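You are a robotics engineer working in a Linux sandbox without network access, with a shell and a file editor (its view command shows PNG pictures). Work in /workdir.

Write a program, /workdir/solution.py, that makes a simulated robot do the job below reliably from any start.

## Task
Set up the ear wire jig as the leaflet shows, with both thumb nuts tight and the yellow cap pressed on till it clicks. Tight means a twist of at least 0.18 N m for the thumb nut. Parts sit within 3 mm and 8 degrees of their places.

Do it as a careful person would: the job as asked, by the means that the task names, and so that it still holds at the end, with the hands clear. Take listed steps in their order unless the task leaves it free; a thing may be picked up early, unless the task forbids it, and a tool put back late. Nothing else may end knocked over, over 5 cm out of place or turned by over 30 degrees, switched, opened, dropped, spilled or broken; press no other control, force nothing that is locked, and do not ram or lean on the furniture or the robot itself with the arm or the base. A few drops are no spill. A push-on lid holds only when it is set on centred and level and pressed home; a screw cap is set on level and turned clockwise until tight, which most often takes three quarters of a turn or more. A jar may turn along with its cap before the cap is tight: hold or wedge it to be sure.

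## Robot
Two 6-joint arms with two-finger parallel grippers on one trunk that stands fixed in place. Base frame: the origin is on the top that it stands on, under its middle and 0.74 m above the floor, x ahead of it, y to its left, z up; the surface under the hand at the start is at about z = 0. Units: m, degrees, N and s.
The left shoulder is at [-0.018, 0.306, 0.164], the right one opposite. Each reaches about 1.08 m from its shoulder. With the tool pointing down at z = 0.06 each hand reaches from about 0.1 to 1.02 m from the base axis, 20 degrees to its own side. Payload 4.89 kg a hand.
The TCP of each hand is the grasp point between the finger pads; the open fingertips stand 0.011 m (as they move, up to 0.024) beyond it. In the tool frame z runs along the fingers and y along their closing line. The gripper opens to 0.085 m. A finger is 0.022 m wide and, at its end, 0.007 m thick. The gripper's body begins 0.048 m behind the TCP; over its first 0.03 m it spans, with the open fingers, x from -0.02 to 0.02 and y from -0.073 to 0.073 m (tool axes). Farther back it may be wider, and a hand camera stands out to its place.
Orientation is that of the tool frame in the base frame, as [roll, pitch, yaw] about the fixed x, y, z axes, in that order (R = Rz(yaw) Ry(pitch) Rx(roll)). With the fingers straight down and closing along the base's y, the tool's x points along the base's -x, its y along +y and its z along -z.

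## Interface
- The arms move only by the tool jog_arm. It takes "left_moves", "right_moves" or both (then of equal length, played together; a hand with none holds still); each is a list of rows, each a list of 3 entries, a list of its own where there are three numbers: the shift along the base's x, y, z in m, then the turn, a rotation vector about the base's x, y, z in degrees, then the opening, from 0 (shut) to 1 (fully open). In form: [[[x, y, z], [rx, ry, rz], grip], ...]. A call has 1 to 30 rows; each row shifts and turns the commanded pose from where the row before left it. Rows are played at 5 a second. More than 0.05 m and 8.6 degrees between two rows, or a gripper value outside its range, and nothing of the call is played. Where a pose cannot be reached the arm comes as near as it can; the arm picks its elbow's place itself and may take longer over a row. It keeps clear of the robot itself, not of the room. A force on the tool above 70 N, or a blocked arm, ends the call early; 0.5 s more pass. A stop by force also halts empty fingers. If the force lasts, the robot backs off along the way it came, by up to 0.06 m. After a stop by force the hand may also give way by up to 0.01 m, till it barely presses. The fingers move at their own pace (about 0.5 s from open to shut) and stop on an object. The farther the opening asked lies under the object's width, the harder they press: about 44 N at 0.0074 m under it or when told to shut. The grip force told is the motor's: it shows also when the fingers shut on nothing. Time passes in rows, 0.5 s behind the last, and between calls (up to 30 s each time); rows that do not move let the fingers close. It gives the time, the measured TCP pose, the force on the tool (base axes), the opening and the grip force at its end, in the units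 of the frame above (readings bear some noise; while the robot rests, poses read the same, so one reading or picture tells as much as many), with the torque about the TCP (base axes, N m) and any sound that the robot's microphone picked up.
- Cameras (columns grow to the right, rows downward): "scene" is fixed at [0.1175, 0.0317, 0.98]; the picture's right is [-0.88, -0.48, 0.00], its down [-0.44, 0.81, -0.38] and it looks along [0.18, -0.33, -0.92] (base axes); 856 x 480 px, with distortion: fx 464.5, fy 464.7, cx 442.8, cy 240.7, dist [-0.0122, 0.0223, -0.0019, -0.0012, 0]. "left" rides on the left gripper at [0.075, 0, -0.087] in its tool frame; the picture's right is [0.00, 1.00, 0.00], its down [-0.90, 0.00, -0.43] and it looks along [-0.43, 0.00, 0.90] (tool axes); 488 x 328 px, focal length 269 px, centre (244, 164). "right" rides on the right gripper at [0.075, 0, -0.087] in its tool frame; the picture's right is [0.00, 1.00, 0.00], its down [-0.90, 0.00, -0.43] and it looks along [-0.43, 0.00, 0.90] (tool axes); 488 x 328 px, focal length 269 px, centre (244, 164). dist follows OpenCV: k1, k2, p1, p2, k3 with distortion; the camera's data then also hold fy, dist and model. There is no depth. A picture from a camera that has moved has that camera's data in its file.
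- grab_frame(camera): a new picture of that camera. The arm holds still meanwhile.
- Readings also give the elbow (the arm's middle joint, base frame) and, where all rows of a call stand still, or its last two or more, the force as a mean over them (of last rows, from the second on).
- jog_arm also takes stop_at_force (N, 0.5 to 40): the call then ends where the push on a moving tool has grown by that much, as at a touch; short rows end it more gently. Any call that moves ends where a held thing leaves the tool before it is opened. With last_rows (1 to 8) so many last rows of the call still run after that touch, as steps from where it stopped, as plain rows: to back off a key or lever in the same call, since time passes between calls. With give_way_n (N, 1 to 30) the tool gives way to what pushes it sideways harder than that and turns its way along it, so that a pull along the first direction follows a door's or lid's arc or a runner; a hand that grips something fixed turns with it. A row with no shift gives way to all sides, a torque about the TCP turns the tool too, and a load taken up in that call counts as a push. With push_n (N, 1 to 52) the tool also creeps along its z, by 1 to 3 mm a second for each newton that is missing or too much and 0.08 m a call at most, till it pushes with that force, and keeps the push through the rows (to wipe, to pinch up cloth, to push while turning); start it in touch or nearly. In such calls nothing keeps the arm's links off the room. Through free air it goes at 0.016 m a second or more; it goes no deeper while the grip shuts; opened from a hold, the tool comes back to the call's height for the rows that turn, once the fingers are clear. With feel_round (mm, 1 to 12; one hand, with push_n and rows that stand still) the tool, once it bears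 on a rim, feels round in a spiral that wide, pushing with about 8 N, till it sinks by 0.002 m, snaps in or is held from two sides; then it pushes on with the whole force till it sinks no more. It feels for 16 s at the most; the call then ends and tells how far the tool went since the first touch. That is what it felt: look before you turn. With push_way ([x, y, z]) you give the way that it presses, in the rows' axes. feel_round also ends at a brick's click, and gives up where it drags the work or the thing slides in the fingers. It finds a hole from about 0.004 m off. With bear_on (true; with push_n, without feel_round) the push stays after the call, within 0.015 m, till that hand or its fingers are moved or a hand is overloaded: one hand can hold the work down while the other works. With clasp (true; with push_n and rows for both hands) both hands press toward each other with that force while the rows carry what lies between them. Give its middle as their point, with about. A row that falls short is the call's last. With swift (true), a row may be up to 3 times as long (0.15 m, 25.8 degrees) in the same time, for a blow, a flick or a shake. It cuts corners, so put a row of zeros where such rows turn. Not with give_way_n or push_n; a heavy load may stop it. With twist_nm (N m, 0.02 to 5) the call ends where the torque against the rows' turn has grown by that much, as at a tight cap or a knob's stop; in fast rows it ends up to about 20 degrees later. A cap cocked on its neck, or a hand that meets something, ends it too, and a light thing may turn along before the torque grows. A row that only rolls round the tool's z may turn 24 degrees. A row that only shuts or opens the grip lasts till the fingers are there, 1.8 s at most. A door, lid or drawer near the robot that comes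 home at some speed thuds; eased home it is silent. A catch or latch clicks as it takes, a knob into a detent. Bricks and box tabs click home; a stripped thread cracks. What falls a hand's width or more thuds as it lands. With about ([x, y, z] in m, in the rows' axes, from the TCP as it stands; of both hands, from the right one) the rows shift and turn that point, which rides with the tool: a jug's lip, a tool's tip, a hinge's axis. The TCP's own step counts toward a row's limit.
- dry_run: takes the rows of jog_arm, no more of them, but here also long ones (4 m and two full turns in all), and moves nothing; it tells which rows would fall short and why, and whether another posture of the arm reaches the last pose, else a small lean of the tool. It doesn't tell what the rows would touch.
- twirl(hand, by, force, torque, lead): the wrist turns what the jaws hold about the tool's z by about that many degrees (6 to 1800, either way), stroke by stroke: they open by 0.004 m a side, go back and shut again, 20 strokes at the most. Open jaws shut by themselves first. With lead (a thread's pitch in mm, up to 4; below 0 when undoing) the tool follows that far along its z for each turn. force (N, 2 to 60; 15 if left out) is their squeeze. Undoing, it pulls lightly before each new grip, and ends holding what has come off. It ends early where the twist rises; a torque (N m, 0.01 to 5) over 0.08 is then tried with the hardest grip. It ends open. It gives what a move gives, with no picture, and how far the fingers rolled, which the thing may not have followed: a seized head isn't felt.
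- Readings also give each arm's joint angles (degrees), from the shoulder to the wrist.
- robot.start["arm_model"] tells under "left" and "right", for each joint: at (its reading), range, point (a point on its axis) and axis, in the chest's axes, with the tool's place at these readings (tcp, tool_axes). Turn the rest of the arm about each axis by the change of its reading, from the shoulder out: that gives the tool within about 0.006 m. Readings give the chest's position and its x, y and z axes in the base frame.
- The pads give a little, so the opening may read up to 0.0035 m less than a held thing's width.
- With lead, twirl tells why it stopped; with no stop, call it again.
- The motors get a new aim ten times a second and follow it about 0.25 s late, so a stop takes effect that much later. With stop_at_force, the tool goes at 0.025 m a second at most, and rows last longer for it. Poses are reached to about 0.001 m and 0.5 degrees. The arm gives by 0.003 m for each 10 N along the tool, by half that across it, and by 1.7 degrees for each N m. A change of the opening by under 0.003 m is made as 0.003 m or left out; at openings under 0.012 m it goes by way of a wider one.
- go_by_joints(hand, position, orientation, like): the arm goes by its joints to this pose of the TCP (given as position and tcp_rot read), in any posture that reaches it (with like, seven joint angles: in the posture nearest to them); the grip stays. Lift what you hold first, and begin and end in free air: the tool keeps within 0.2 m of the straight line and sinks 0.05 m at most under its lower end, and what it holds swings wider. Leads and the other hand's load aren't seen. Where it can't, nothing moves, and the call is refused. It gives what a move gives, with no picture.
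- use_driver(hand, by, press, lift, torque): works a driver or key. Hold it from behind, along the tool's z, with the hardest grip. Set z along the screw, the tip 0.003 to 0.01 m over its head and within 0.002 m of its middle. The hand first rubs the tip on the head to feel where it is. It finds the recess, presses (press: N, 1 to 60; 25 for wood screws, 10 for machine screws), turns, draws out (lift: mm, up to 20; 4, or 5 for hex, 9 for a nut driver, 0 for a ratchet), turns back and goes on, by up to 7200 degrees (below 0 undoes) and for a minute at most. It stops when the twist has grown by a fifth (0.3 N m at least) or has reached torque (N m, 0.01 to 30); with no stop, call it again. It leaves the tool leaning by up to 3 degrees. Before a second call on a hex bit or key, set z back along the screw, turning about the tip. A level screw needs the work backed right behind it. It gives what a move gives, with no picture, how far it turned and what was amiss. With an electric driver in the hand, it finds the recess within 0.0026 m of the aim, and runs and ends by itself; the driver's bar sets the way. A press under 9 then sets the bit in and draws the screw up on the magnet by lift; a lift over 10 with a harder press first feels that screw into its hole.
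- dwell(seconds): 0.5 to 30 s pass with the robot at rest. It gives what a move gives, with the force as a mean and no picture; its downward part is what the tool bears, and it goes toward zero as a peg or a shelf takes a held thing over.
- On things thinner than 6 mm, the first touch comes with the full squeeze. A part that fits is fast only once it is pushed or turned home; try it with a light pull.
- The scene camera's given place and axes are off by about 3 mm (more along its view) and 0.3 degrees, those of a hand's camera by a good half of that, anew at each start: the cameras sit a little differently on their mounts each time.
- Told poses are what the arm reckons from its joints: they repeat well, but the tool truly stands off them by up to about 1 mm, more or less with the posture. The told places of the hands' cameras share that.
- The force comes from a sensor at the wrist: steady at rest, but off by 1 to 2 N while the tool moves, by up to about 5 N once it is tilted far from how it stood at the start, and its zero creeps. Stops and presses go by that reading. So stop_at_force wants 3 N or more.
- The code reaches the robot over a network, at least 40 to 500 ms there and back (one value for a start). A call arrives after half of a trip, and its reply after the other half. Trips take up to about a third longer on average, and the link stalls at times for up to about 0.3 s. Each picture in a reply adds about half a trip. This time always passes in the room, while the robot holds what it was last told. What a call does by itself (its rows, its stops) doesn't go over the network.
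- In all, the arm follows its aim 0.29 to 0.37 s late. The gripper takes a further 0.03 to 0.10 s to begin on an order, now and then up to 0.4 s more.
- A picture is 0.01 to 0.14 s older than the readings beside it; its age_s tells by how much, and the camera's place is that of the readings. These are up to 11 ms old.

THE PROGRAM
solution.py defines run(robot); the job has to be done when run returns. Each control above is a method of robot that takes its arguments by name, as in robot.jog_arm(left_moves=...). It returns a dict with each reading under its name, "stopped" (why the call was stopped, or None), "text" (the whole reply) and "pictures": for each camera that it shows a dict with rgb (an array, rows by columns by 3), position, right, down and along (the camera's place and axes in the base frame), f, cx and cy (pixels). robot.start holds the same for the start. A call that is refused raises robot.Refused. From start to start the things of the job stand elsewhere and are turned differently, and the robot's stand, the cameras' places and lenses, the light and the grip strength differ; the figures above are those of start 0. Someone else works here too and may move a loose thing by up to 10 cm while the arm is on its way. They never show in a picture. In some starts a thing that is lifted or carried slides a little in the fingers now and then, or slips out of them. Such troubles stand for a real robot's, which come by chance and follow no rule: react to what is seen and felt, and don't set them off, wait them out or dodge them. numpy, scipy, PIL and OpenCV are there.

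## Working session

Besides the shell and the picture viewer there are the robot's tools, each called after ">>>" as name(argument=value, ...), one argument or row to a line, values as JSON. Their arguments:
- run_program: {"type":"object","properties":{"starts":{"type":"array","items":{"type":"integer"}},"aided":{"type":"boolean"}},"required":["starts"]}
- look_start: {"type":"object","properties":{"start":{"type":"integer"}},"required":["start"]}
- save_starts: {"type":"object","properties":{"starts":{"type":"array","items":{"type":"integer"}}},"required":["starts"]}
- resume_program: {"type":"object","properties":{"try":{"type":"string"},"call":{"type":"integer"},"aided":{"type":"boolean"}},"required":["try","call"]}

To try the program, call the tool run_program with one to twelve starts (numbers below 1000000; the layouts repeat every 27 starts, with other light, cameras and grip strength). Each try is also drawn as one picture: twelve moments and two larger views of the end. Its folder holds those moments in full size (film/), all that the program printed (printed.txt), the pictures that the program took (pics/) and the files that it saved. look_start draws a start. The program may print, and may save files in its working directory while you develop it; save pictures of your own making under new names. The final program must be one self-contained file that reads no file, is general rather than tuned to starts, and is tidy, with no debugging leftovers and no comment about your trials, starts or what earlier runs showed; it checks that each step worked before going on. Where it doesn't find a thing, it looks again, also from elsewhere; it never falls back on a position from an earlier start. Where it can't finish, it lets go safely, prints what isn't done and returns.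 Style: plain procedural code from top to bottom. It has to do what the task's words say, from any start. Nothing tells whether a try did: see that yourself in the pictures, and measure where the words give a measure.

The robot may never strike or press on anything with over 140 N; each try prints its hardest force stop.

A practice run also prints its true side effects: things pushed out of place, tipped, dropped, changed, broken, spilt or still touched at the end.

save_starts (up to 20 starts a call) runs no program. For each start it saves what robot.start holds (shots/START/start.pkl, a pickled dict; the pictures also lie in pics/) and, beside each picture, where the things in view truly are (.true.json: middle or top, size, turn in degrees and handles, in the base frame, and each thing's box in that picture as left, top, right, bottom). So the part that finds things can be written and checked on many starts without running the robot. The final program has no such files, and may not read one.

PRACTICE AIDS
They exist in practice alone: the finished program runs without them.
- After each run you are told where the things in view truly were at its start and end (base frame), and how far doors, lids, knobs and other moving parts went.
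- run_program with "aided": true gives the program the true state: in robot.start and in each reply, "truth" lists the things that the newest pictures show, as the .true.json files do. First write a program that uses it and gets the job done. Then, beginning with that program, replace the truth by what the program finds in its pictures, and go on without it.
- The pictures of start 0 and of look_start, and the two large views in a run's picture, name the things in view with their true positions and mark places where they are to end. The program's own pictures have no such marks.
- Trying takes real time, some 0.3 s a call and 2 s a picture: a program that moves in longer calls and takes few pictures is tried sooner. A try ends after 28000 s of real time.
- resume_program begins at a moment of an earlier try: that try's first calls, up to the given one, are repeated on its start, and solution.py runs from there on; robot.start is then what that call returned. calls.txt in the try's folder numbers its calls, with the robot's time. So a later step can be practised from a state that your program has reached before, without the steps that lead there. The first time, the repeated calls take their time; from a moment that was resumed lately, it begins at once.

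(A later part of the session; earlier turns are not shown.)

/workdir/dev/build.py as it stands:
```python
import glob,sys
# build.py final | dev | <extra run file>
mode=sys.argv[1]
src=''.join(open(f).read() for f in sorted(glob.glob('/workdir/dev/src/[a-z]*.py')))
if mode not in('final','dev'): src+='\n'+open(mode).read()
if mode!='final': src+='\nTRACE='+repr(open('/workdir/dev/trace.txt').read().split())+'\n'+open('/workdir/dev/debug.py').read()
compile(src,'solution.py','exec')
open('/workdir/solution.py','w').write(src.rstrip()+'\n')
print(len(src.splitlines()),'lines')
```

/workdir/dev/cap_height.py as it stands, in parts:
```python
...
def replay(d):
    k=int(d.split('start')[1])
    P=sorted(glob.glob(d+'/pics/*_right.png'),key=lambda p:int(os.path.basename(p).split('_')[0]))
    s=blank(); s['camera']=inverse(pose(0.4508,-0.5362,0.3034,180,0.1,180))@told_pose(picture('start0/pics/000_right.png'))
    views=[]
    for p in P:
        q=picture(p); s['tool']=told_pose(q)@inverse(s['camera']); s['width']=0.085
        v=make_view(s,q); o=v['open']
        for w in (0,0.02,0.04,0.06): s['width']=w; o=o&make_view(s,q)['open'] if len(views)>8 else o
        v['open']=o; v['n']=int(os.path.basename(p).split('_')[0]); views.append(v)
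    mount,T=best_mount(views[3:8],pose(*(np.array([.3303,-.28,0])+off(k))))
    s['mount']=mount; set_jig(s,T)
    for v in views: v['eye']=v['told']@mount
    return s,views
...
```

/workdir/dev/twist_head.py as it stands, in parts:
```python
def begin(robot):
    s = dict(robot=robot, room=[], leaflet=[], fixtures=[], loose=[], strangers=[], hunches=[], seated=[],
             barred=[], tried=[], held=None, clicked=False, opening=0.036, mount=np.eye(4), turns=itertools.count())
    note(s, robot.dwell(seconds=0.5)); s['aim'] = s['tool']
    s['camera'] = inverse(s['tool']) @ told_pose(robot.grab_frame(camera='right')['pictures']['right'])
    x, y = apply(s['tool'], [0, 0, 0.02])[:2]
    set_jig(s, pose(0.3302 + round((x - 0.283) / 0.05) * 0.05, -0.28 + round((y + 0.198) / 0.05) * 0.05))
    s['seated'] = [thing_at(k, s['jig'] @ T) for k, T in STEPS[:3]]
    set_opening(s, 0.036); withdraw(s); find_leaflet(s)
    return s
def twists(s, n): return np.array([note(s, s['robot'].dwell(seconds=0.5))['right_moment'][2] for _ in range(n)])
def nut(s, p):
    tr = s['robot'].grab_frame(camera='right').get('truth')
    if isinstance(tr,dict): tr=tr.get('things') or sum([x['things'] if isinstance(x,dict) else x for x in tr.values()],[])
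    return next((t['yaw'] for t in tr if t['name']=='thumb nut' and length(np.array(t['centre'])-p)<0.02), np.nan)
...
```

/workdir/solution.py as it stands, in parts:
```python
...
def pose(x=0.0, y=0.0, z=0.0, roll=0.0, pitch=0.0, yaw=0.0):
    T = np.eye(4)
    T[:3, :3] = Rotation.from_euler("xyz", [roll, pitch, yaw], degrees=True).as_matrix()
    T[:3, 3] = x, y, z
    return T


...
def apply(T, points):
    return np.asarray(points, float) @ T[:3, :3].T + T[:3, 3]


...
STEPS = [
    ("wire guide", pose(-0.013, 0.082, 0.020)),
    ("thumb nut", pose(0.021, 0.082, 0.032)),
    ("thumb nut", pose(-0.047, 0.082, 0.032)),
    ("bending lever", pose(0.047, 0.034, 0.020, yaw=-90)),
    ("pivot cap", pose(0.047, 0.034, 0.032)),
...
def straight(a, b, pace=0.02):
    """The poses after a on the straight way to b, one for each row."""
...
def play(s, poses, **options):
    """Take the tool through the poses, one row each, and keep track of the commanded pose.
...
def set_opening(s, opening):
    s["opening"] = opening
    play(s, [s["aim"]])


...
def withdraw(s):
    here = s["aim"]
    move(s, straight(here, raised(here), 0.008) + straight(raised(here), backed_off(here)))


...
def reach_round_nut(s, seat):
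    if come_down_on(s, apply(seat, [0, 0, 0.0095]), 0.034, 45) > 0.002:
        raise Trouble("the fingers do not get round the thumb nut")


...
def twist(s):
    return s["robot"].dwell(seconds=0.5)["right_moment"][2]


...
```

>>> run_program(
  starts=[246,247,248,249,250,251,252,253,254,255,256,257],
)

```text
start 246: the program ran to its end; ended at 1455 s after 731 calls; force stops 0; side effects: none; picture: runs/050_start246/film.png
truly, at the start (base frame, m): large former middle [0.369, -0.417, 0.017], turned -120.0 degrees; stop peg middle [0.264, -0.42, 0.017], turned 18.0 degrees; stop peg middle [0.478, -0.205, 0.017], turned -34.0 degrees; wire guide middle [0.176, -0.289, 0.006], turned 103.0 degrees; bending lever middle [0.453, -0.488, 0.013], turned -103.0 degrees; nylon roller middle [0.438, -0.245, 0.007], turned -116.0 degrees; thumb nut middle [0.263, -0.068, 0.008], turned 179.0 degrees; thumb nut middle [0.297, 0.043, 0.008], turned 91.0 degrees; pivot cap middle [0.272, -0.118, 0.008], turned -107.0 degrees; leaflet middle [0.613, -0.227, 0.133], turned -91.0 degrees; ladybird head middle [0.427, 0.125, 0.006], turned -90.0 degrees; ladybird eye middle [0.491, 0.106, 0.007], turned 90.0 degrees; right wing case middle [0.312, 0.137, 0.006], turned -90.0 degrees; ladybird eye middle [0.491, 0.156, 0.007], turned 90.0 degrees; ladybird spot middle [0.491, 0.208, 0.007], turned 90.0 degrees
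truly, at the end (base frame, m): large former middle [0.304, -0.314, 0.023], turned 34.0 degrees; small former middle [0.338, -0.28, 0.023], turned -158.0 degrees; stop peg middle [0.305, -0.348, 0.023], turned 62.0 degrees; stop peg middle [0.339, -0.348, 0.023], turned 11.0 degrees; stop peg middle [0.304, -0.246, 0.023], turned 161.0 degrees; wire guide middle [0.317, -0.198, 0.026], turned 90.0 degrees; bending lever middle [0.377, -0.322, 0.033], turned -90.0 degrees; nylon roller middle [0.377, -0.291, 0.039], turned -115.0 degrees; thumb nut middle [0.351, -0.198, 0.039], turned 162.0 degrees; thumb nut middle [0.283, -0.198, 0.039], turned 56.0 degrees; pivot cap middle [0.377, -0.246, 0.04], turned -137.0 degrees; leaflet middle [0.63, 0.43, 0.133], turned -90.0 degrees; leaflet middle [0.613, -0.227, 0.133], turned -91.0 degrees
A thumb nut is tightened to 0.40 N m.
A thumb nut is tightened to 0.40 N m.
Trying the bending lever again: stopped in row 25 (right hand): the held thing left the tool; the commanded pose is now the measured one.
Trying the bending lever again: stopped in row 5 (right hand): the held thing left the tool; the commanded pose is now the measured one.
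Trying the bending lever again: stopped in row 2 (right hand): the held thing left the tool; the commanded pose is now the measured one.
The jig is set up.

start 247: the program ran to its end; ended at 2610 s after 1028 calls; force stops 0; side effects: none; picture: runs/050_start247/film.png
truly, at the start (base frame, m): large former middle [0.097, -0.696, 0.017], turned -119.0 degrees; small former middle [0.463, -0.468, 0.017], turned -93.0 degrees; stop peg middle [0.368, -0.719, 0.006], turned 0.0 degrees; stop peg middle [0.121, -0.879, 0.017], turned -100.0 degrees; stop peg middle [0.43, -0.583, 0.006], turned 89.0 degrees; wire guide middle [0.327, -0.359, 0.006], turned -138.0 degrees; bending lever middle [0.163, -0.594, 0.013], turned -88.0 degrees; nylon roller middle [0.48, -0.558, 0.007], turned 76.0 degrees; thumb nut middle [0.219, -0.281, 0.008], turned -149.0 degrees; pivot cap middle [0.196, -0.213, 0.008], turned -140.0 degrees; leaflet middle [0.63, 0.13, 0.133], turned -90.0 degrees; ladybird spot middle [0.491, -0.04, 0.007], turned 90.0 degrees; ladybird spot middle [0.491, -0.092, 0.007], turned 90.0 degrees; ladybird eye middle [0.491, -0.144, 0.007], turned 90.0 degrees; ladybird collar middle [0.427, -0.07, 0.006], turned -90.0 degrees; ladybird eye middle [0.491, -0.194, 0.007], turned 90.0 degrees
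truly, at the end (base frame, m): large former middle [0.304, -0.614, 0.023], turned -74.0 degrees; small former middle [0.338, -0.58, 0.023], turned -124.0 degrees; stop peg middle [0.304, -0.546, 0.023], turned 54.0 degrees; stop peg middle [0.338, -0.648, 0.023], turned -55.0 degrees; stop peg middle [0.304, -0.648, 0.023], turned 70.0 degrees; wire guide middle [0.317, -0.498, 0.026], turned -90.0 degrees; bending lever middle [0.377, -0.622, 0.033], turned -90.0 degrees; nylon roller middle [0.377, -0.59, 0.039], turned 69.0 degrees; thumb nut middle [0.351, -0.498, 0.039], turned 69.0 degrees; thumb nut middle [0.283, -0.498, 0.039], turned 169.0 degrees; pivot cap middle [0.377, -0.546, 0.04], turned -80.0 degrees; right wing case middle [0.312, -0.163, 0.006], turned -90.0 degrees; ladybird head middle [0.427, -0.175, 0.006], turned -90.0 degrees; ladybird leg middle [0.444, 0.408, 0.005], turned 0.0 degrees; left wing case middle [0.312, -0.067, 0.006], turned -90.0 degrees; ladybird leg middle [0.444, 0.361, 0.005], turned 0.0 degrees
A thumb nut is tightened to 0.40 N m.
A thumb nut is tightened to 0.40 N m.
Trying the stop peg again: the stop peg cannot be got at.
The jig is set up.

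start 248: the program ran to its end; ended at 1385 s after 637 calls; force stops 0; side effects: none; picture: runs/050_start248/film.png
truly, at the start (base frame, m): large former middle [0.308, -0.433, 0.017], turned -99.0 degrees; small former middle [0.444, -0.458, 0.017], turned 153.0 degrees; stop peg middle [0.488, -0.214, 0.017], turned -1.0 degrees; stop peg middle [0.547, -0.484, 0.017], turned 169.0 degrees; wire guide middle [0.194, 0.035, 0.006], turned 127.0 degrees; bending lever middle [0.139, -0.27, 0.013], turned -76.0 degrees; nylon roller middle [0.304, -0.059, 0.007], turned 129.0 degrees; thumb nut middle [0.48, -0.171, 0.008], turned 77.0 degrees; thumb nut middle [0.246, -0.091, 0.008], turned -145.0 degrees; pivot cap middle [0.233, -0.269, 0.008], turned -137.0 degrees; ladybird head middle [0.427, 0.125, 0.006], turned -90.0 degrees; ladybird eye middle [0.491, 0.106, 0.007], turned 90.0 degrees; right wing case middle [0.312, 0.137, 0.006], turned -90.0 degrees; leaflet middle [0.63, -0.234, 0.133], turned -89.0 degrees; ladybird eye middle [0.491, 0.156, 0.007], turned 90.0 degrees; ladybird spot middle [0.491, 0.208, 0.007], turned 90.0 degrees
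truly, at the end (base frame, m): large former middle [0.304, -0.313, 0.023], turned -145.0 degrees; small former middle [0.338, -0.28, 0.023], turned -177.0 degrees; stop peg middle [0.304, -0.246, 0.023], turned -1.0 degrees; stop peg middle [0.304, -0.348, 0.023], turned 92.0 degrees; stop peg middle [0.338, -0.348, 0.023], turned 124.0 degrees; wire guide middle [0.318, -0.197, 0.026], turned 90.0 degrees; bending lever middle [0.377, -0.323, 0.033], turned -90.0 degrees; nylon roller middle [0.378, -0.291, 0.039], turned 84.0 degrees; thumb nut middle [0.283, -0.198, 0.039], turned 79.0 degrees; thumb nut middle [0.351, -0.198, 0.039], turned -174.0 degrees; pivot cap middle [0.377, -0.246, 0.04], turned 177.0 degrees; leaflet middle [0.63, 0.43, 0.133], turned -90.0 degrees; leaf plaque middle [0.373, 0.43, 0.018], turned -90.0 degrees
Trying the wire guide again: the wire guide did not come along.
A thumb nut is tightened to 0.40 N m.
A thumb nut is tightened to 0.40 N m.
The jig is set up.

start 249: the program ran to its end; ended at 1205 s after 584 calls; force stops 0; side effects: none; picture: runs/050_start249/film.png
truly, at the start (base frame, m): large former middle [0.463, -0.476, 0.017], turned 22.0 degrees; small former middle [0.486, -0.416, 0.017], turned -22.0 degrees; stop peg middle [0.42, -0.416, 0.017], turned 157.0 degrees; stop peg middle [0.307, -0.621, 0.017], turned 164.0 degrees; stop peg middle [0.239, -0.364, 0.017], turned -59.0 degrees; wire guide middle [0.35, 0.023, 0.006], turned -90.0 degrees; bending lever middle [0.452, -0.28, 0.013], turned 116.0 degrees; nylon roller middle [0.267, -0.057, 0.007], turned -100.0 degrees; thumb nut middle [0.116, -0.001, 0.008], turned 60.0 degrees; thumb nut middle [0.194, 0.087, 0.008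], turned -1.0 degrees; pivot cap middle [0.472, -0.082, 0.008], turned 19.0 degrees; ladybird eye middle [0.491, 0.106, 0.007], turned 90.0 degrees; ladybird head middle [0.427, 0.125, 0.006], turned -90.0 degrees; ladybird eye middle [0.491, 0.156, 0.007], turned 90.0 degrees; right wing case middle [0.312, 0.137, 0.006], turned -90.0 degrees; ladybird spot middle [0.491, 0.208, 0.007], turned 90.0 degrees
truly, at the end (base frame, m): large former middle [0.304, -0.314, 0.023], turned -24.0 degrees; small former middle [0.338, -0.28, 0.023], turned -7.0 degrees; stop peg middle [0.304, -0.348, 0.023], turned 142.0 degrees; stop peg middle [0.338, -0.348, 0.023], turned 89.0 degrees; stop peg middle [0.304, -0.246, 0.023], turned -104.0 degrees; wire guide middle [0.317, -0.198, 0.026], turned -90.0 degrees; bending lever middle [0.378, -0.323, 0.033], turned -90.0 degrees; nylon roller middle [0.377, -0.291, 0.039], turned -147.0 degrees; thumb nut middle [0.283, -0.198, 0.039], turned 3.0 degrees; thumb nut middle [0.351, -0.198, 0.039], turned -44.0 degrees; pivot cap middle [0.377, -0.246, 0.04], turned 22.0 degrees; leaflet middle [0.63, 0.43, 0.133], turned -90.0 degrees; leaf plaque middle [0.373, 0.43, 0.018], turned -90.0 degrees; leaflet middle [0.621, -0.276, 0.133], turned -89.0 degrees
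A thumb nut is tightened to 0.40 N m.
A thumb nut is tightened to 0.40 N m.
Trying the bending lever again: the bending lever does not sit in its place.
The pivot cap had come up, and has clicked home again.
The jig is set up.

start 250: the program ran to its end; ended at 1155 s after 565 calls; force stops 0; side effects: none; picture: runs/050_start250/film.png
truly, at the start (base frame, m): large former middle [0.228, -0.447, 0.017], turned -60.0 degrees; small former middle [0.213, -0.632, 0.017], turned 116.0 degrees; stop peg middle [0.388, -0.61, 0.017], turned 150.0 degrees; stop peg middle [0.434, -0.411, 0.017], turned -132.0 degrees; wire guide middle [0.353, -0.003, 0.006], turned -15.0 degrees; bending lever middle [0.451, -0.281, 0.013], turned -90.0 degrees; nylon roller middle [0.199, 0.035, 0.007], turned -75.0 degrees; thumb nut middle [0.168, -0.233, 0.008], turned -82.0 degrees; thumb nut middle [0.364, -0.132, 0.008], turned 2.0 degrees; pivot cap middle [0.11, -0.099, 0.008], turned -127.0 degrees; leaflet middle [0.59, -0.297, 0.133], turned -92.0 degrees; ladybird eye middle [0.491, 0.106, 0.007], turned 90.0 degrees; ladybird head middle [0.427, 0.125, 0.006], turned -90.0 degrees; ladybird eye middle [0.491, 0.156, 0.007], turned 90.0 degrees; ladybird spot middle [0.491, 0.208, 0.007], turned 90.0 degrees; right wing case middle [0.312, 0.137, 0.006], turned -90.0 degrees
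truly, at the end (base frame, m): large former middle [0.304, -0.314, 0.023], turned -105.0 degrees; small former middle [0.338, -0.279, 0.023], turned -139.0 degrees; stop peg middle [0.338, -0.348, 0.023], turned -113.0 degrees; stop peg middle [0.305, -0.348, 0.023], turned 128.0 degrees; stop peg middle [0.304, -0.246, 0.023], turned -102.0 degrees; wire guide middle [0.317, -0.197, 0.026], turned -90.0 degrees; bending lever middle [0.376, -0.322, 0.033], turned -91.0 degrees; nylon roller middle [0.377, -0.29, 0.039], turned -127.0 degrees; thumb nut middle [0.283, -0.198, 0.039], turned -138.0 degrees; thumb nut middle [0.351, -0.198, 0.039], turned 3.0 degrees; pivot cap middle [0.377, -0.246, 0.04], turned -172.0 degrees; leaflet middle [0.63, 0.43, 0.133], turned -90.0 degrees; leaf plaque middle [0.373, 0.43, 0.018], turned -90.0 degrees; leaflet middle [0.59, -0.297, 0.133], turned -92.0 degrees
A thumb nut is tightened to 0.40 N m.
A thumb nut is tightened to 0.40 N m.
Trying the nylon roller again: the nylon roller is no longer where it was.
The jig is set up.

start 251: the program ran to its end; ended at 1270 s after 641 calls; force stops 0; side effects: none; picture: runs/050_start251/film.png
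truly, at the start (base frame, m): large former middle [0.458, -0.609, 0.017], turned -26.0 degrees; small former middle [0.201, -0.645, 0.017], turned -35.0 degrees; stop peg middle [0.202, -0.311, 0.017], turned -139.0 degrees; stop peg middle [0.451, -0.457, 0.017], turned -153.0 degrees; stop peg middle [0.413, -0.75, 0.017], turned 43.0 degrees; wire guide middle [0.27, -0.072, 0.006], turned -88.0 degrees; bending lever middle [0.472, -0.119, 0.013], turned 46.0 degrees; nylon roller middle [0.234, -0.263, 0.007], turned -21.0 degrees; thumb nut middle [0.069, -0.181, 0.008], turned 160.0 degrees; thumb nut middle [0.363, -0.117, 0.008], turned 164.0 degrees; ladybird eye middle [0.491, 0.006, 0.007], turned 90.0 degrees; ladybird eye middle [0.491, 0.056, 0.007], turned 90.0 degrees; ladybird head middle [0.427, 0.025, 0.006], turned -90.0 degrees; ladybird spot middle [0.491, 0.108, 0.007], turned 90.0 degrees; ladybird spot middle [0.491, 0.16, 0.007], turned 90.0 degrees; right wing case middle [0.312, 0.037, 0.006], turned -90.0 degrees
truly, at the end (base frame, m): large former middle [0.304, -0.414, 0.023], turned -70.0 degrees; small former middle [0.338, -0.38, 0.023], turned -170.0 degrees; stop peg middle [0.338, -0.448, 0.023], turned -109.0 degrees; stop peg middle [0.304, -0.448, 0.023], turned -168.0 degrees; stop peg middle [0.304, -0.347, 0.023], turned 134.0 degrees; wire guide middle [0.317, -0.298, 0.026], turned -90.0 degrees; bending lever middle [0.377, -0.423, 0.033], turned -90.0 degrees; nylon roller middle [0.377, -0.391, 0.039], turned 53.0 degrees; thumb nut middle [0.283, -0.298, 0.039], turned 130.0 degrees; thumb nut middle [0.351, -0.298, 0.039], turned 136.0 degrees; pivot cap middle [0.377, -0.346, 0.04], turned 178.0 degrees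; ladybird feeler middle [0.456, 0.502, 0.005], turned 0.0 degrees; ladybird feeler middle [0.366, 0.502, 0.005], turned 0.0 degrees; ladybird leg middle [0.444, 0.561, 0.005], turned 0.0 degrees; ladybird leg middle [0.334, 0.561, 0.005], turned 0.0 degrees; leaflet middle [0.63, 0.33, 0.133], turned -90.0 degrees
Trying the wire guide again: stopped in row 2 (right hand): the held thing left the tool; the commanded pose is now the measured one.
A thumb nut is tightened to 0.40 N m.
A thumb nut is tightened to 0.40 N m.
A thumb nut is tightened to 0.40 N m.
The jig is set up.

start 252: the program ran to its end; ended at 12261 s after 5744 calls; force stops 0; side effects: none; picture: runs/050_start252/film.png
truly, at the start (base frame, m): large former middle [0.418, -0.577, 0.017], turned -77.0 degrees; small former middle [0.354, -0.938, 0.017], turned -173.0 degrees; stop peg middle [0.14, -0.71, 0.017], turned 156.0 degrees; stop peg middle [0.21, -0.865, 0.017], turned -25.0 degrees; wire guide middle [0.143, -0.621, 0.006], turned -5.0 degrees; bending lever middle [0.258, -0.419, 0.013], turned -165.0 degrees; thumb nut middle [0.263, -0.263, 0.008], turned -144.0 degrees; thumb nut middle [0.449, -0.471, 0.008], turned -47.0 degrees; pivot cap middle [0.193, -0.307, 0.008], turned 74.0 degrees; ladybird spot middle [0.491, -0.04, 0.007], turned 90.0 degrees; ladybird spot middle [0.491, -0.092, 0.007], turned 90.0 degrees; ladybird collar middle [0.427, -0.07, 0.006], turned -90.0 degrees; ladybird eye middle [0.491, -0.144, 0.007], turned 90.0 degrees; ladybird head middle [0.427, -0.175, 0.006], turned -90.0 degrees; leaflet middle [0.63, 0.13, 0.133], turned -90.0 degrees; ladybird eye middle [0.491, -0.194, 0.007], turned 90.0 degrees
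truly, at the end (base frame, m): large former middle [0.418, -0.577, 0.017], turned -77.0 degrees; small former middle [0.354, -0.938, 0.017], turned -173.0 degrees; stop peg middle [0.14, -0.71, 0.017], turned 156.0 degrees; stop peg middle [0.478, -0.703, 0.017], turned 168.0 degrees; stop peg middle [0.21, -0.865, 0.017], turned -25.0 degrees; wire guide middle [0.318, -0.498, 0.026], turned 90.0 degrees; bending lever middle [0.258, -0.419, 0.013], turned -165.0 degrees; nylon roller middle [0.229, -0.554, 0.007], turned -179.0 degrees; thumb nut middle [0.351, -0.498, 0.039], turned -167.0 degrees; thumb nut middle [0.283, -0.498, 0.039], turned -110.0 degrees; pivot cap middle [0.193, -0.307, 0.008], turned 74.0 degrees; right wing case middle [0.312, -0.163, 0.006], turned -90.0 degrees; ladybird head middle [0.427, -0.175, 0.006], turned -90.0 degrees; ladybird leg middle [0.444, 0.408, 0.005], turned 0.0 degrees; left wing case middle [0.312, -0.067, 0.006], turned -90.0 degrees; ladybird leg middle [0.334, 0.408, 0.005], turned 0.0 degrees
A thumb nut is tightened to 0.40 N m.
Trying the thumb nut again: stopped in row 10 (right hand): the held thing left the tool; the commanded pose is now the measured one.
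Trying the thumb nut again: the thumb nut did not get tight.
Trying the thumb nut again: the thumb nut did not get tight.
Trying the thumb nut again: the thumb nut did not get tight.
Trying the thumb nut again: the thumb nut did not get tight.
Trying the thumb nut again: the thumb nut did not get tight.
Trying the thumb nut again: the thumb nut did not get tight.
Trying the thumb nut again: the thumb nut did not get tight.
Trying the thumb nut again: the thumb nut did not get tight.
Stopped, as the fingers do not get round the thumb nut.  Not fitted: thumb nut, bending lever, pivot cap, nylon roller, small former, large former, stop peg, stop peg, stop peg.

start 253: the program ran to its end; ended at 1343 s after 551 calls; force stops 0; side effects: none; picture: runs/050_start253/film.png
truly, at the start (base frame, m): large former middle [0.504, -0.766, 0.017], turned -147.0 degrees; small former middle [0.225, -0.661, 0.017], turned 154.0 degrees; stop peg middle [0.314, -0.847, 0.017], turned -120.0 degrees; stop peg middle [0.138, -0.834, 0.017], turned 121.0 degrees; stop peg middle [0.446, -0.641, 0.017], turned -85.0 degrees; wire guide middle [0.179, -0.489, 0.006], turned 119.0 degrees; bending lever middle [0.459, -0.495, 0.013], turned -102.0 degrees; nylon roller middle [0.487, -0.313, 0.007], turned -110.0 degrees; thumb nut middle [0.368, -0.203, 0.008], turned -138.0 degrees; thumb nut middle [0.332, -0.313, 0.008], turned 162.0 degrees; pivot cap middle [0.276, -0.333, 0.008], turned -1.0 degrees; ladybird eye middle [0.491, -0.094, 0.007], turned 90.0 degrees; ladybird eye middle [0.491, -0.044, 0.007], turned 90.0 degrees; ladybird head middle [0.427, -0.075, 0.006], turned -90.0 degrees; ladybird spot middle [0.491, 0.008, 0.007], turned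 90.0 degrees; ladybird collar middle [0.426, 0.03, 0.006], turned -90.0 degrees
truly, at the end (base frame, m): large former middle [0.304, -0.514, 0.023], turned -147.0 degrees; small former middle [0.338, -0.479, 0.023], turned -161.0 degrees; stop peg middle [0.339, -0.548, 0.023], turned 166.0 degrees; stop peg middle [0.304, -0.548, 0.023], turned -119.0 degrees; stop peg middle [0.304, -0.446, 0.023], turned -71.0 degrees; wire guide middle [0.317, -0.398, 0.026], turned 91.0 degrees; bending lever middle [0.377, -0.522, 0.033], turned -90.0 degrees; nylon roller middle [0.377, -0.491, 0.039], turned -140.0 degrees; thumb nut middle [0.283, -0.398, 0.039], turned 131.0 degrees; thumb nut middle [0.351, -0.398, 0.039], turned 150.0 degrees; pivot cap middle [0.377, -0.446, 0.04], turned 44.0 degrees; right wing case middle [0.312, -0.063, 0.006], turned -90.0 degrees; ladybird head middle [0.427, -0.075, 0.006], turned -90.0 degrees
A thumb nut is tightened to 0.40 N m.
A thumb nut is tightened to 0.40 N m.
The jig is set up.

start 254: the program ran to its end; ended at 1269 s after 619 calls; force stops 0; side effects: none; picture: runs/050_start254/film.png
truly, at the start (base frame, m): large former middle [0.471, -0.761, 0.017], turned 175.0 degrees; small former middle [0.344, -0.309, 0.017], turned -86.0 degrees; stop peg middle [0.233, -0.683, 0.017], turned 24.0 degrees; stop peg middle [0.407, -0.643, 0.017], turned -102.0 degrees; stop peg middle [0.17, -0.625, 0.017], turned 99.0 degrees; wire guide middle [0.163, -0.525, 0.006], turned -158.0 degrees; bending lever middle [0.225, -0.275, 0.013], turned 178.0 degrees; nylon roller middle [0.259, -0.208, 0.007], turned 98.0 degrees; thumb nut middle [0.226, -0.323, 0.008], turned 141.0 degrees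; thumb nut middle [0.383, -0.137, 0.008], turned 62.0 degrees; pivot cap middle [0.396, -0.296, 0.008], turned 86.0 degrees; ladybird spot middle [0.491, 0.008, 0.007], turned 90.0 degrees; ladybird eye middle [0.491, -0.044, 0.007], turned 90.0 degrees; ladybird collar middle [0.426, 0.03, 0.006], turned -90.0 degrees; ladybird spot middle [0.491, 0.06, 0.007], turned 90.0 degrees; ladybird eye middle [0.491, -0.094, 0.007], turned 90.0 degrees
truly, at the end (base frame, m): large former middle [0.304, -0.514, 0.023], turned 176.0 degrees; small former middle [0.339, -0.48, 0.023], turned -111.0 degrees; stop peg middle [0.304, -0.548, 0.023], turned 129.0 degrees; stop peg middle [0.339, -0.548, 0.023], turned -102.0 degrees; stop peg middle [0.304, -0.446, 0.023], turned 23.0 degrees; wire guide middle [0.317, -0.397, 0.026], turned -90.0 degrees; bending lever middle [0.377, -0.522, 0.033], turned -90.0 degrees; nylon roller middle [0.377, -0.491, 0.039], turned 39.0 degrees; thumb nut middle [0.351, -0.398, 0.04], turned 129.0 degrees; thumb nut middle [0.283, -0.398, 0.039], turned -7.0 degrees; pivot cap middle [0.377, -0.446, 0.04], turned 56.0 degrees; leaflet middle [0.58, -0.378, 0.133], turned -103.0 degrees; right wing case middle [0.312, -0.063, 0.006], turned -90.0 degrees; ladybird head middle [0.427, -0.075, 0.006], turned -90.0 degrees
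A thumb nut is tightened to 0.32 N m.
A thumb nut is tightened to 0.34 N m.
Trying the small former again: the small former did not come along.
The jig is set up.

start 255: the program ran to its end; ended at 1166 s after 557 calls; force stops 0; side effects: none; picture: runs/050_start255/film.png
truly, at the start (base frame, m): large former middle [0.462, -0.48, 0.017], turned 144.0 degrees; small former middle [0.205, -0.517, 0.017], turned -37.0 degrees; stop peg middle [0.327, -0.115, 0.017], turned -136.0 degrees; stop peg middle [0.367, -0.422, 0.017], turned 20.0 degrees; wire guide middle [0.435, -0.161, 0.006], turned -98.0 degrees; bending lever middle [0.452, -0.351, 0.013], turned -107.0 degrees; nylon roller middle [0.201, -0.081, 0.007], turned 55.0 degrees; thumb nut middle [0.139, -0.296, 0.008], turned -42.0 degrees; thumb nut middle [0.476, -0.102, 0.008], turned -82.0 degrees; pivot cap middle [0.195, -0.266, 0.008], turned 52.0 degrees; leaflet middle [0.615, -0.31, 0.133], turned -89.0 degrees; ladybird head middle [0.427, 0.125, 0.006], turned -90.0 degrees; ladybird eye middle [0.491, 0.106, 0.007], turned 90.0 degrees; right wing case middle [0.312, 0.137, 0.006], turned -90.0 degrees; ladybird eye middle [0.491, 0.156, 0.007], turned 90.0 degrees; ladybird spot middle [0.491, 0.208, 0.007], turned 90.0 degrees
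truly, at the end (base frame, m): large former middle [0.304, -0.313, 0.023], turned 99.0 degrees; small former middle [0.338, -0.279, 0.023], turned -67.0 degrees; stop peg middle [0.338, -0.348, 0.023], turned -76.0 degrees; stop peg middle [0.304, -0.246, 0.023], turned -66.0 degrees; stop peg middle [0.305, -0.348, 0.023], turned 21.0 degrees; wire guide middle [0.317, -0.198, 0.026], turned -90.0 degrees; bending lever middle [0.378, -0.323, 0.033], turned -90.0 degrees; nylon roller middle [0.378, -0.291, 0.039], turned 10.0 degrees; thumb nut middle [0.283, -0.198, 0.039], turned 10.0 degrees; thumb nut middle [0.351, -0.198, 0.039], turned -80.0 degrees; pivot cap middle [0.377, -0.246, 0.04], turned 83.0 degrees; leaflet middle [0.63, 0.43, 0.133], turned -90.0 degrees; leaf plaque middle [0.373, 0.43, 0.018], turned -90.0 degrees; leaflet middle [0.615, -0.31, 0.133], turned -89.0 degrees
A thumb nut is tightened to 0.40 N m.
A thumb nut is tightened to 0.40 N m.
The jig is set up.

start 256: the program ran to its end; ended at 1542 s after 757 calls; force stops 0; side effects: none; picture: runs/050_start256/film.png
truly, at the start (base frame, m): large former middle [0.418, -0.766, 0.017], turned 164.0 degrees; small former middle [0.458, -0.584, 0.017], turned -13.0 degrees; stop peg middle [0.361, -0.793, 0.017], turned 77.0 degrees; stop peg middle [0.442, -0.491, 0.017], turned 138.0 degrees; stop peg middle [0.242, -0.631, 0.006], turned 92.0 degrees; wire guide middle [0.29, -0.227, 0.006], turned 85.0 degrees; bending lever middle [0.223, -0.365, 0.013], turned -107.0 degrees; nylon roller middle [0.422, -0.189, 0.007], turned 152.0 degrees; thumb nut middle [0.426, -0.3, 0.008], turned 116.0 degrees; thumb nut middle [0.445, -0.413, 0.008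], turned 68.0 degrees; pivot cap middle [0.151, -0.144, 0.008], turned 122.0 degrees; ladybird head middle [0.427, -0.025, 0.006], turned -90.0 degrees; right wing case middle [0.312, -0.013, 0.006], turned -90.0 degrees; ladybird eye middle [0.491, -0.044, 0.007], turned 90.0 degrees; leaflet middle [0.615, -0.43, 0.133], turned -90.0 degrees; ladybird eye middle [0.491, 0.006, 0.007], turned 90.0 degrees
truly, at the end (base frame, m): large former middle [0.304, -0.464, 0.023], turned 180.0 degrees; small former middle [0.338, -0.43, 0.023], turned 2.0 degrees; stop peg middle [0.338, -0.498, 0.023], turned 17.0 degrees; stop peg middle [0.304, -0.396, 0.023], turned 139.0 degrees; stop peg middle [0.304, -0.498, 0.023], turned -19.0 degrees; wire guide middle [0.317, -0.348, 0.026], turned 90.0 degrees; bending lever middle [0.377, -0.472, 0.033], turned -90.0 degrees; nylon roller middle [0.377, -0.441, 0.039], turned 113.0 degrees; thumb nut middle [0.351, -0.348, 0.039], turned 102.0 degrees; thumb nut middle [0.283, -0.348, 0.039], turned 56.0 degrees; pivot cap middle [0.377, -0.396, 0.04], turned 46.0 degrees; ladybird leg middle [0.444, 0.511, 0.005], turned 0.0 degrees; ladybird feeler middle [0.456, 0.452, 0.005], turned 0.0 degrees; ladybird leg middle [0.444, 0.558, 0.005], turned 0.0 degrees; ladybird feeler middle [0.366, 0.452, 0.005], turned 0.0 degrees; ladybird leg middle [0.334, 0.511, 0.005], turned 0.0 degrees
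A thumb nut is tightened to 0.40 N m.
A thumb nut is tightened to 0.40 N m.
Trying the pivot cap again: the fingers did not close on the pivot cap.
The jig is set up.

start 257: the program ran to its end; ended at 1101 s after 520 calls; force stops 0; side effects: none; picture: runs/050_start257/film.png
truly, at the start (base frame, m): large former middle [0.464, -0.513, 0.017], turned -4.0 degrees; small former middle [0.257, -0.606, 0.017], turned -42.0 degrees; stop peg middle [0.126, -0.244, 0.017], turned 68.0 degrees; stop peg middle [0.224, -0.314, 0.017], turned 4.0 degrees; stop peg middle [0.489, -0.632, 0.017], turned -48.0 degrees; wire guide middle [0.073, 0.078, 0.006], turned -95.0 degrees; bending lever middle [0.393, -0.432, 0.013], turned 173.0 degrees; thumb nut middle [0.221, -0.136, 0.008], turned 139.0 degrees; thumb nut middle [0.21, -0.215, 0.008], turned 88.0 degrees; ladybird eye middle [0.491, 0.106, 0.007], turned 90.0 degrees; ladybird head middle [0.427, 0.125, 0.006], turned -90.0 degrees; ladybird eye middle [0.491, 0.156, 0.007], turned 90.0 degrees; leaflet middle [0.605, -0.341, 0.133], turned -88.0 degrees; right wing case middle [0.312, 0.137, 0.006], turned -90.0 degrees; ladybird spot middle [0.491, 0.208, 0.007], turned 90.0 degrees; ladybird collar middle [0.426, 0.23, 0.006], turned -90.0 degrees
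truly, at the end (base frame, m): large former middle [0.304, -0.314, 0.023], turned -50.0 degrees; small former middle [0.339, -0.28, 0.023], turned -103.0 degrees; stop peg middle [0.304, -0.246, 0.023], turned 83.0 degrees; stop peg middle [0.339, -0.348, 0.023], turned 19.0 degrees; stop peg middle [0.304, -0.348, 0.023], turned -33.0 degrees; wire guide middle [0.317, -0.198, 0.026], turned -90.0 degrees; bending lever middle [0.377, -0.323, 0.033], turned -90.0 degrees; nylon roller middle [0.377, -0.291, 0.039], turned 23.0 degrees; thumb nut middle [0.283, -0.198, 0.039], turned 103.0 degrees; thumb nut middle [0.351, -0.198, 0.04], turned 88.0 degrees; pivot cap middle [0.377, -0.246, 0.04], turned -1.0 degrees; leaflet middle [0.63, 0.43, 0.133], turned -90.0 degrees; leaf plaque middle [0.373, 0.43, 0.018], turned -90.0 degrees; leaflet middle [0.605, -0.341, 0.133], turned -88.0 degrees
A thumb nut is tightened to 0.31 N m.
A thumb nut is tightened to 0.32 N m.
The jig is set up.
```

```bash
cd /workdir; ls runs/050_start252; grep -n twirl runs/050_start252/calls.txt | head -24 | tr '\n' ';'; echo; python - <<'E'
L=[l.split() for l in open('/workdir/runs/050_start252/calls.txt')]
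tw=[i for i,l in enumerate(L) if l[-1]=='twirl']
for i in tw[:14]:
    print(L[i][0], 'twirl %.0f s'%(float(L[i][1])-float(L[i-1][1])))
i=tw[5]
print(' '.join('%s:%s%.1f'%(L[j][0],L[j][-1][:2],float(L[j][1])-float(L[j-1][1])) for j in range(i-3,i+75)))
E
```

```text
calls.txt
film
film.png
pics
printed.txt
solution.py
118:118 241.6 s twirl;124:124 304.2 s twirl;130:130 363.0 s twirl;262:262 622.7 s twirl;268:268 686.1 s twirl;274:274 742.4 s twirl;324:324 842.9 s twirl;370:370 934.9 s twirl;421:421 1039.1 s twirl;475:475 1155.5 s twirl;527:527 1260.3 s twirl;581:581 1373.6 s twirl;635:635 1489.9 s twirl;688:688 1594.4 s twirl;742:742 1707.1 s twirl;803:803 1832.9 s twirl;856:856 1937.7 s twirl;911:911 2052.3 s twirl;961:961 2153.4 s twirl;1015:1015 2266.2 s twirl;1069:1069 2381.2 s twirl;1119:1119 2483.1 s twirl;1174:1174 2615.9 s twirl;1227:1227 2722.6 s twirl;
118 twirl 63 s
124 twirl 54 s
130 twirl 50 s
262 twirl 54 s
268 twirl 52 s
274 twirl 47 s
324 twirl 12 s
370 twirl 12 s
421 twirl 13 s
475 twirl 13 s
527 twirl 12 s
581 twirl 13 s
635 twirl 12 s
688 twirl 12 s
271:dr0.1 272:jo2.3 273:jo3.8 274:tw47.2 275:jo0.9 276:jo2.0 277:dr0.1 278:jo1.6 279:jo3.8 280:dw1.1 281:jo1.1 282:jo2.0 283:dw1.1 284:dw1.0 285:dw1.1 286:dw1.1 287:jo8.8 288:jo1.6 289:jo1.9 290:dr0.2 291:jo1.5 292:jo3.8 293:dw1.1 294:jo1.1 295:jo2.0 296:dw1.1 297:jo1.6 298:jo1.9 299:dr0.1 300:jo1.6 301:jo3.7 302:dw1.1 303:jo1.2 304:jo2.1 305:dw1.1 306:dw1.1 307:dw1.0 308:dw1.1 309:jo7.6 310:jo1.1 311:jo2.0 312:dr0.1 313:jo1.6 314:jo3.7 315:dw1.1 316:jo1.2 317:jo1.9 318:dw1.1 319:jo1.6 320:jo2.0 321:dr0.0 322:jo1.6 323:jo3.8 324:tw12.5 325:jo1.1 326:jo2.0 327:dr0.1 328:jo1.5 329:jo3.8 330:dw1.1 331:jo1.1 332:jo2.0 333:dw1.1 334:jo1.5 335:jo2.0 336:dr0.1 337:jo2.4 338:jo3.7 339:dw1.1 340:jo1.1 341:jo2.2 342:dw1.1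 343:jo1.5 344:jo2.0 345:dr0.1 346:jo2.8 347:jo3.7 348:dw1.1
```

```bash
cd /workdir && python - <<'E'
head=open('dev/twist_head.py').read().replace("STEPS[:3]","STEPS[:2]")
open('dev/twist_test12.py','w').write(head+'''def brief(r): return (r['stopped'], r['right_position'], r['right_tcp_rot'], r['right_force'], r['right_moment'], r['right_opening'], r['right_grasp_force'], r['right_joint angles'])
def run(robot):
    out = open('curve.txt', 'w')
    print(robot.start['text'][:1500], file=out, flush=True)
    s = begin(robot)
    seat = s['jig'] @ STEPS[2][1]; p = apply(seat, [0, 0, 0.0095])
    for k in range(4):
        reach_round_nut(s, seat); print('yaw', nut(s, p), file=out)
        start, idle = s['aim'], twist(s)
        set_opening(s, 0)
        print('back', brief(play(s, straight(start, start @ pose(yaw=-45)))), nut(s, p), (twists(s, 4) - idle).round(2), file=out)
        print('fore', brief(play(s, [start @ pose(yaw=yaw) for yaw in range(-42, 46, 3)], twist_nm=0.4)), nut(s, p), file=out, flush=True)
        set_opening(s, .036); withdraw(s)
''')
E
python dev/build.py dev/twist_test12.py
```

```text
1976 lines
```

>>> resume_program(
  try="050_start252",
  call=287,
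  aided=true,
)

```text
start 252: the program ran to its end; ended at 891 s after 71 calls; force stops 0; side effects: none; picture: runs/051_start252/film.png
truly, at the start (base frame, m): large former middle [0.418, -0.577, 0.017], turned -77.0 degrees; small former middle [0.354, -0.938, 0.017], turned -173.0 degrees; stop peg middle [0.14, -0.71, 0.017], turned 156.0 degrees; stop peg middle [0.21, -0.865, 0.017], turned -25.0 degrees; wire guide middle [0.143, -0.621, 0.006], turned -5.0 degrees; bending lever middle [0.258, -0.419, 0.013], turned -165.0 degrees; thumb nut middle [0.263, -0.263, 0.008], turned -144.0 degrees; thumb nut middle [0.449, -0.471, 0.008], turned -47.0 degrees; pivot cap middle [0.193, -0.307, 0.008], turned 74.0 degrees; ladybird spot middle [0.491, -0.04, 0.007], turned 90.0 degrees; ladybird spot middle [0.491, -0.092, 0.007], turned 90.0 degrees; ladybird collar middle [0.427, -0.07, 0.006], turned -90.0 degrees; ladybird eye middle [0.491, -0.144, 0.007], turned 90.0 degrees; ladybird head middle [0.427, -0.175, 0.006], turned -90.0 degrees; leaflet middle [0.63, 0.13, 0.133], turned -90.0 degrees; ladybird eye middle [0.491, -0.194, 0.007], turned 90.0 degrees
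truly, at the end (base frame, m): large former middle [0.418, -0.577, 0.017], turned -77.0 degrees; small former middle [0.354, -0.938, 0.017], turned -173.0 degrees; wire guide middle [0.317, -0.498, 0.026], turned 90.0 degrees; bending lever middle [0.258, -0.419, 0.013], turned -165.0 degrees; nylon roller middle [0.229, -0.554, 0.007], turned -179.0 degrees; thumb nut middle [0.351, -0.498, 0.039], turned -166.0 degrees; thumb nut middle [0.283, -0.498, 0.039], turned -117.0 degrees; leaflet middle [0.627, -0.572, 0.133], turned -88.0 degrees; right wing case middle [0.312, -0.163, 0.006], turned -90.0 degrees; ladybird head middle [0.427, -0.175, 0.006], turned -90.0 degrees; ladybird eye middle [0.491, -0.194, 0.007], turned 90.0 degrees; ladybird leg middle [0.444, 0.408, 0.005], turned 0.0 degrees; ladybird eye middle [0.491, -0.144, 0.007], turned 90.0 degrees; ladybird leg middle [0.334, 0.408, 0.005], turned 0.0 degrees; ladybird leg middle [0.444, 0.361, 0.005], turned 0.0 degrees; left wing case middle [0.312, -0.067, 0.006], turned -90.0 degrees
```

```bash
cd /workdir && cat runs/051_start252/curve.txt
```

```text
clock: 768.1
left_position: [0.4204, 0.4999, 0.4205]
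left_tcp_rot: [180.0, 0.0, -180.0]
left_force: [0.0, 0.6, -0.2]
left_moment: [-0.09, 0.01, 0.01]
left_opening: 0.085
left_grasp_force: 0.0
left_joint angles: [-33.8, -18.7, 0.0, 94.6, 75.9, 90.0, -33.8]
left_elbow: [-0.0499, 0.3378, 0.567]
right_position: [0.2836, -0.4978, 0.0671]
right_tcp_rot: [180.0, 0.1, 11.3]
right_force: [-2.1, 1.7, 7.1]
right_moment: [0.01, -0.11, 0.08]
right_opening: 0.0137
right_grasp_force: 35.9
right_joint angles: [-53.5, -33.9, 0.0, 155.9, 122.0, 90.1, 115.2]
right_elbow: [-0.0749, -0.225, 0.517]
right joints allow a turn about the tool's z of: [60.0, -290.0]
chest position: [0.0001, -0.0001, 0.1639]
chest axes: [[1.0, 0.0, 0.0001], [0.0, 1.0, -0.0001], [-0.0001, 0.0001, 1.0]]
head pan, tilt: [-44.7, 60.1]
yaw -114.0
back (None, [0.2833, -0.4976, 0.0671], [-180.0, 0.0, -109.4], [-3.2, 1.7, 7.6], [0.05, -0.11, -0.02], 0.0129, 35.8, [-53.7, -34.1, 0.0, 155.9, 121.8, 90.0, -124.2]) -88.0 [-0.04 -0.04 -0.03 -0.05]
fore (None, [0.2843, -0.4981, 0.0672], [180.0, 0.3, 161.3], [0.7, -0.7, 6.7], [-0.1, -0.02, 0.22], 0.014, 35.7, [-53.8, -34.1, 0.0, 156.0, 122.1, 89.9, -35.1]) -115.0
yaw -115.0
back (None, [0.283, -0.4983, 0.0672], [179.9, 0.0, -109.8], [-3.8, 0.6, 6.3], [-0.09, -0.1, -0.11], 0.014, 35.5, [-53.9, -34.0, 0.0, 155.9, 121.8, 90.0, -124.1]) -114.0 [-0.06  0.02  0.01  0.02]
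fore (None, [0.2841, -0.4983, 0.0673], [-180.0, 0.1, 161.0], [-1.8, 1.4, 6.4], [-0.04, -0.05, 0.23], 0.014, 35.6, [-53.7, -33.9, 0.0, 155.9, 122.1, 90.0, -34.7]) -115.0
yaw -115.0
back (None, [0.2833, -0.4975, 0.0673], [-180.0, 0.0, -109.7], [-1.1, 0.8, 3.4], [-0.01, 0.01, -0.08], 0.014, 35.7, [-53.7, -34.1, 0.0, 155.9, 121.8, 90.0, -124.1]) -115.0 [-0.11  0.05  0.08  0.03]
fore (None, [0.2841, -0.498, 0.0673], [-180.0, 0.1, 161.1], [0.7, -1.4, 3.0], [-0.17, -0.14, 0.21], 0.0137, 35.6, [-53.6, -33.9, 0.0, 155.9, 122.1, 90.0, -34.8]) -117.0
yaw -117.0
back (None, [0.2827, -0.4991, 0.0672], [179.8, -0.1, -109.7], [-4.0, 0.8, 6.4], [-0.14, 0.04, -0.08], 0.014, 35.9, [-53.8, -33.8, 0.0, 155.8, 121.9, 90.2, -124.1]) -116.0 [-0.06 -0.05  0.02  0.06]
fore (None, [0.284, -0.4982, 0.0671], [179.8, 0.1, 161.1], [0.0, 4.9, 7.4], [-0.03, -0.19, 0.19], 0.0137, 35.6, [-53.9, -34.0, 0.0, 155.9, 121.9, 89.8, -35.0]) -117.0
```

```bash
cd /workdir; cat dev/lib.py; sed -n 150,262p runs/050_start252/calls.txt | awk '{printf "%s:%s ", $1, substr($4,1,2)}'; echo; ls runs/050_start252/pics/*right.png | sed 's/.*\///; s/_right.png//' | sort -n | awk '$1>150 && $1<275' | tr '\n' ' '
```

```text
# loads the solution's sources into the caller's namespace, plus helpers to load saved pictures as views
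import glob,pickle,json,os,sys,time
for _f in sorted(glob.glob('/workdir/dev/src/[a-y]*.py')): exec(compile(open(_f).read(),_f,'exec'))
np.set_printoptions(suppress=True,precision=4,linewidth=160)
def picture(path):
    d=json.load(open(path.replace('.png','.json')))
    d={k:(np.array(v) if isinstance(v,list) else v) for k,v in d.items()}
    d['rgb']=cv2.imread(path)[:,:,::-1].copy(); return d
def blank(): return dict(room=[],leaflet=[],fixtures=[],loose=[],strangers=[],hunches=[],tried=[],seated=[],held=None,barred=[],opening=0.085,width=0.085,mount=np.eye(4))
def save(name,im): cv2.imwrite(name,np.ascontiguousarray(np.clip(im,0,255).astype(np.uint8)[:,:,::-1]) if im.ndim==3 else im)
def grid(ims,cols):
    h=max(i.shape[0] for i in ims);w=max(i.shape[1] for i in ims)
    M=np.zeros(((len(ims)+cols-1)//cols*h,cols*w,3),np.uint8)
    for k,i in enumerate(ims): M[k//cols*h:k//cols*h+i.shape[0],k%cols*w:k%cols*w+i.shape[1]]=np.clip(i if i.ndim==3 else i[...,None],0,255)
    return M
def xyz(T): return np.r_[T[:3,3]*1000,Rotation.from_matrix(T[:3,:3]).as_euler('xyz',degrees=True)].round(1)
OFFY=[0,-.05,-.3,0,-.3,0,0,0,-.1,-.3,-.2,-.2,0,-.15,0,-.1,0,-.2,-.3,-.05,0,-.2,-.35,-.05,0,-.2,0]
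def off(s): return np.array([-.05 if s%27 in (15,22) else 0,OFFY[s%27],0])
def raw_run(folder): return sum((pickle.load(open(f,'rb')) for f in sorted(glob.glob(folder+'/views*.pkl'))),[])
def load_run(folder):
    L=raw_run(folder)
    for v in L: v['picture']['rgb']=cv2.imdecode(v['picture']['rgb'],1); v['s'].setdefault('camera',inverse(L[0]['s']['tool'])@told_pose(L[0]['picture']))
    return L
def true_things(tr):
    if isinstance(tr,dict): tr=tr.get('things') or sum([x['things'] if isinstance(x,dict) else x for x in tr.values()],[])
    return tr or []
DATA=sorted(glob.glob('/workdir/runs/01[1-3]_start*'),key=lambda f:int(f.split('start')[1])%27)
def dataset(folder):
    """state, views (calibrated), merged truth"""
    L=load_run(folder); s=blank(); s.update(L[-1]['s']); set_jig(s,s['jig']); s.setdefault('camera',inverse(L[3]['s']['tool'])@told_pose(L[3]['picture'])); views=[]; T={}
    for v in L:
        w=make_view(dict(s,tool=v['s']['tool'],width=v['s']['width']),v['picture']); w['n']=v['n']; w['truth']=true_things(v['truth']); views.append(w)
        for t in w['truth']:
            if not any(u['name']==t['name'] and length(np.array(u['centre'])-t['centre'])<0.004 for u in T.values()): T[len(T)]=t
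    return s,views,list(T.values())
def crop(v,p,r=0.03,n=160,things=(),image=None):
    rr=r/((p-v['eye'][:3,3])@v['eye'][:3,2])*v['f'];y,x=np.mgrid[-rr:rr:n*1j,-rr:rr:n*1j];c=pixels(v,p)
    im=np.clip(sample(v['image'] if image is None else image,c+np.dstack([x,y]),cv2.INTER_CUBIC),0,255)
    if image is None: im=np.clip(im*150/max(60,np.median(im)),0,255)
    im=np.ascontiguousarray(im.astype(np.uint8))
    for t in things:
        P,_=part_edges(t['kind'])(apply(inverse(t['pose']),v['eye'][:3,3]))
        for q in (pixels(v,apply(t['pose'],P))-c+rr)/(2*rr)*(n-1): cv2.circle(im,(int(round(q[0])),int(round(q[1]))),1,(0,255,255),-1)
    return im
def maskim(v):
    im=np.dstack([v['free']*90.]*3).astype(np.float32)
    for c,col in dict(blue=(0,80,255),red=(255,0,0),gold=(255,200,0),black=(160,0,200),white=(255,255,255)).items(): im[v['colours'][c]>0]=col
    return im
def restore(v):
    """state and view of one logged picture"""
    s=blank(); s.update(v['s']); s.update({k:list(x) for k,x in v['things'].items()}); s['held']=v['held']
    w=make_view(s,v['picture']); w['n']=v['n']; w['truth']=true_things(v['truth']); return s,w
import warnings; warnings.filterwarnings('ignore',message='Gimbal')
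150:jo 151:gr 152:dr 153:jo 154:gr 155:dr 156:jo 157:gr 158:dr 159:dr 160:jo 161:jo 162:gr 163:jo 164:jo 165:jo 166:jo 167:jo 168:dr 169:jo 170:dw 171:dr 172:jo 173:gr 174:dr 175:jo 176:gr 177:dr 178:jo 179:gr 180:dr 181:jo 182:gr 183:dr 184:jo 185:gr 186:dr 187:jo 188:gr 189:dr 190:jo 191:gr 192:dr 193:jo 194:gr 195:dr 196:jo 197:gr 198:dr 199:dr 200:jo 201:gr 202:dr 203:jo 204:gr 205:dr 206:jo 207:gr 208:dr 209:jo 210:gr 211:dr 212:jo 213:gr 214:dr 215:jo 216:gr 217:dr 218:jo 219:gr 220:dr 221:jo 222:gr 223:dr 224:jo 225:gr 226:dr 227:jo 228:gr 229:dr 230:jo 231:gr 232:dr 233:dr 234:jo 235:jo 236:gr 237:jo 238:jo 239:jo 240:jo 241:jo 242:dr 243:jo 244:gr 245:jo 246:gr 247:jo 248:gr 249:jo 250:jo 251:jo 252:jo 253:dr 254:jo 255:gr 256:dr 257:jo 258:gr 259:dr 260:jo 261:jo 262:tw 
175 178 181 184 190 201 204 208 211 214 217 220 223 227 231 234 237 240 244 247 250 253 256 259 263 268 
```

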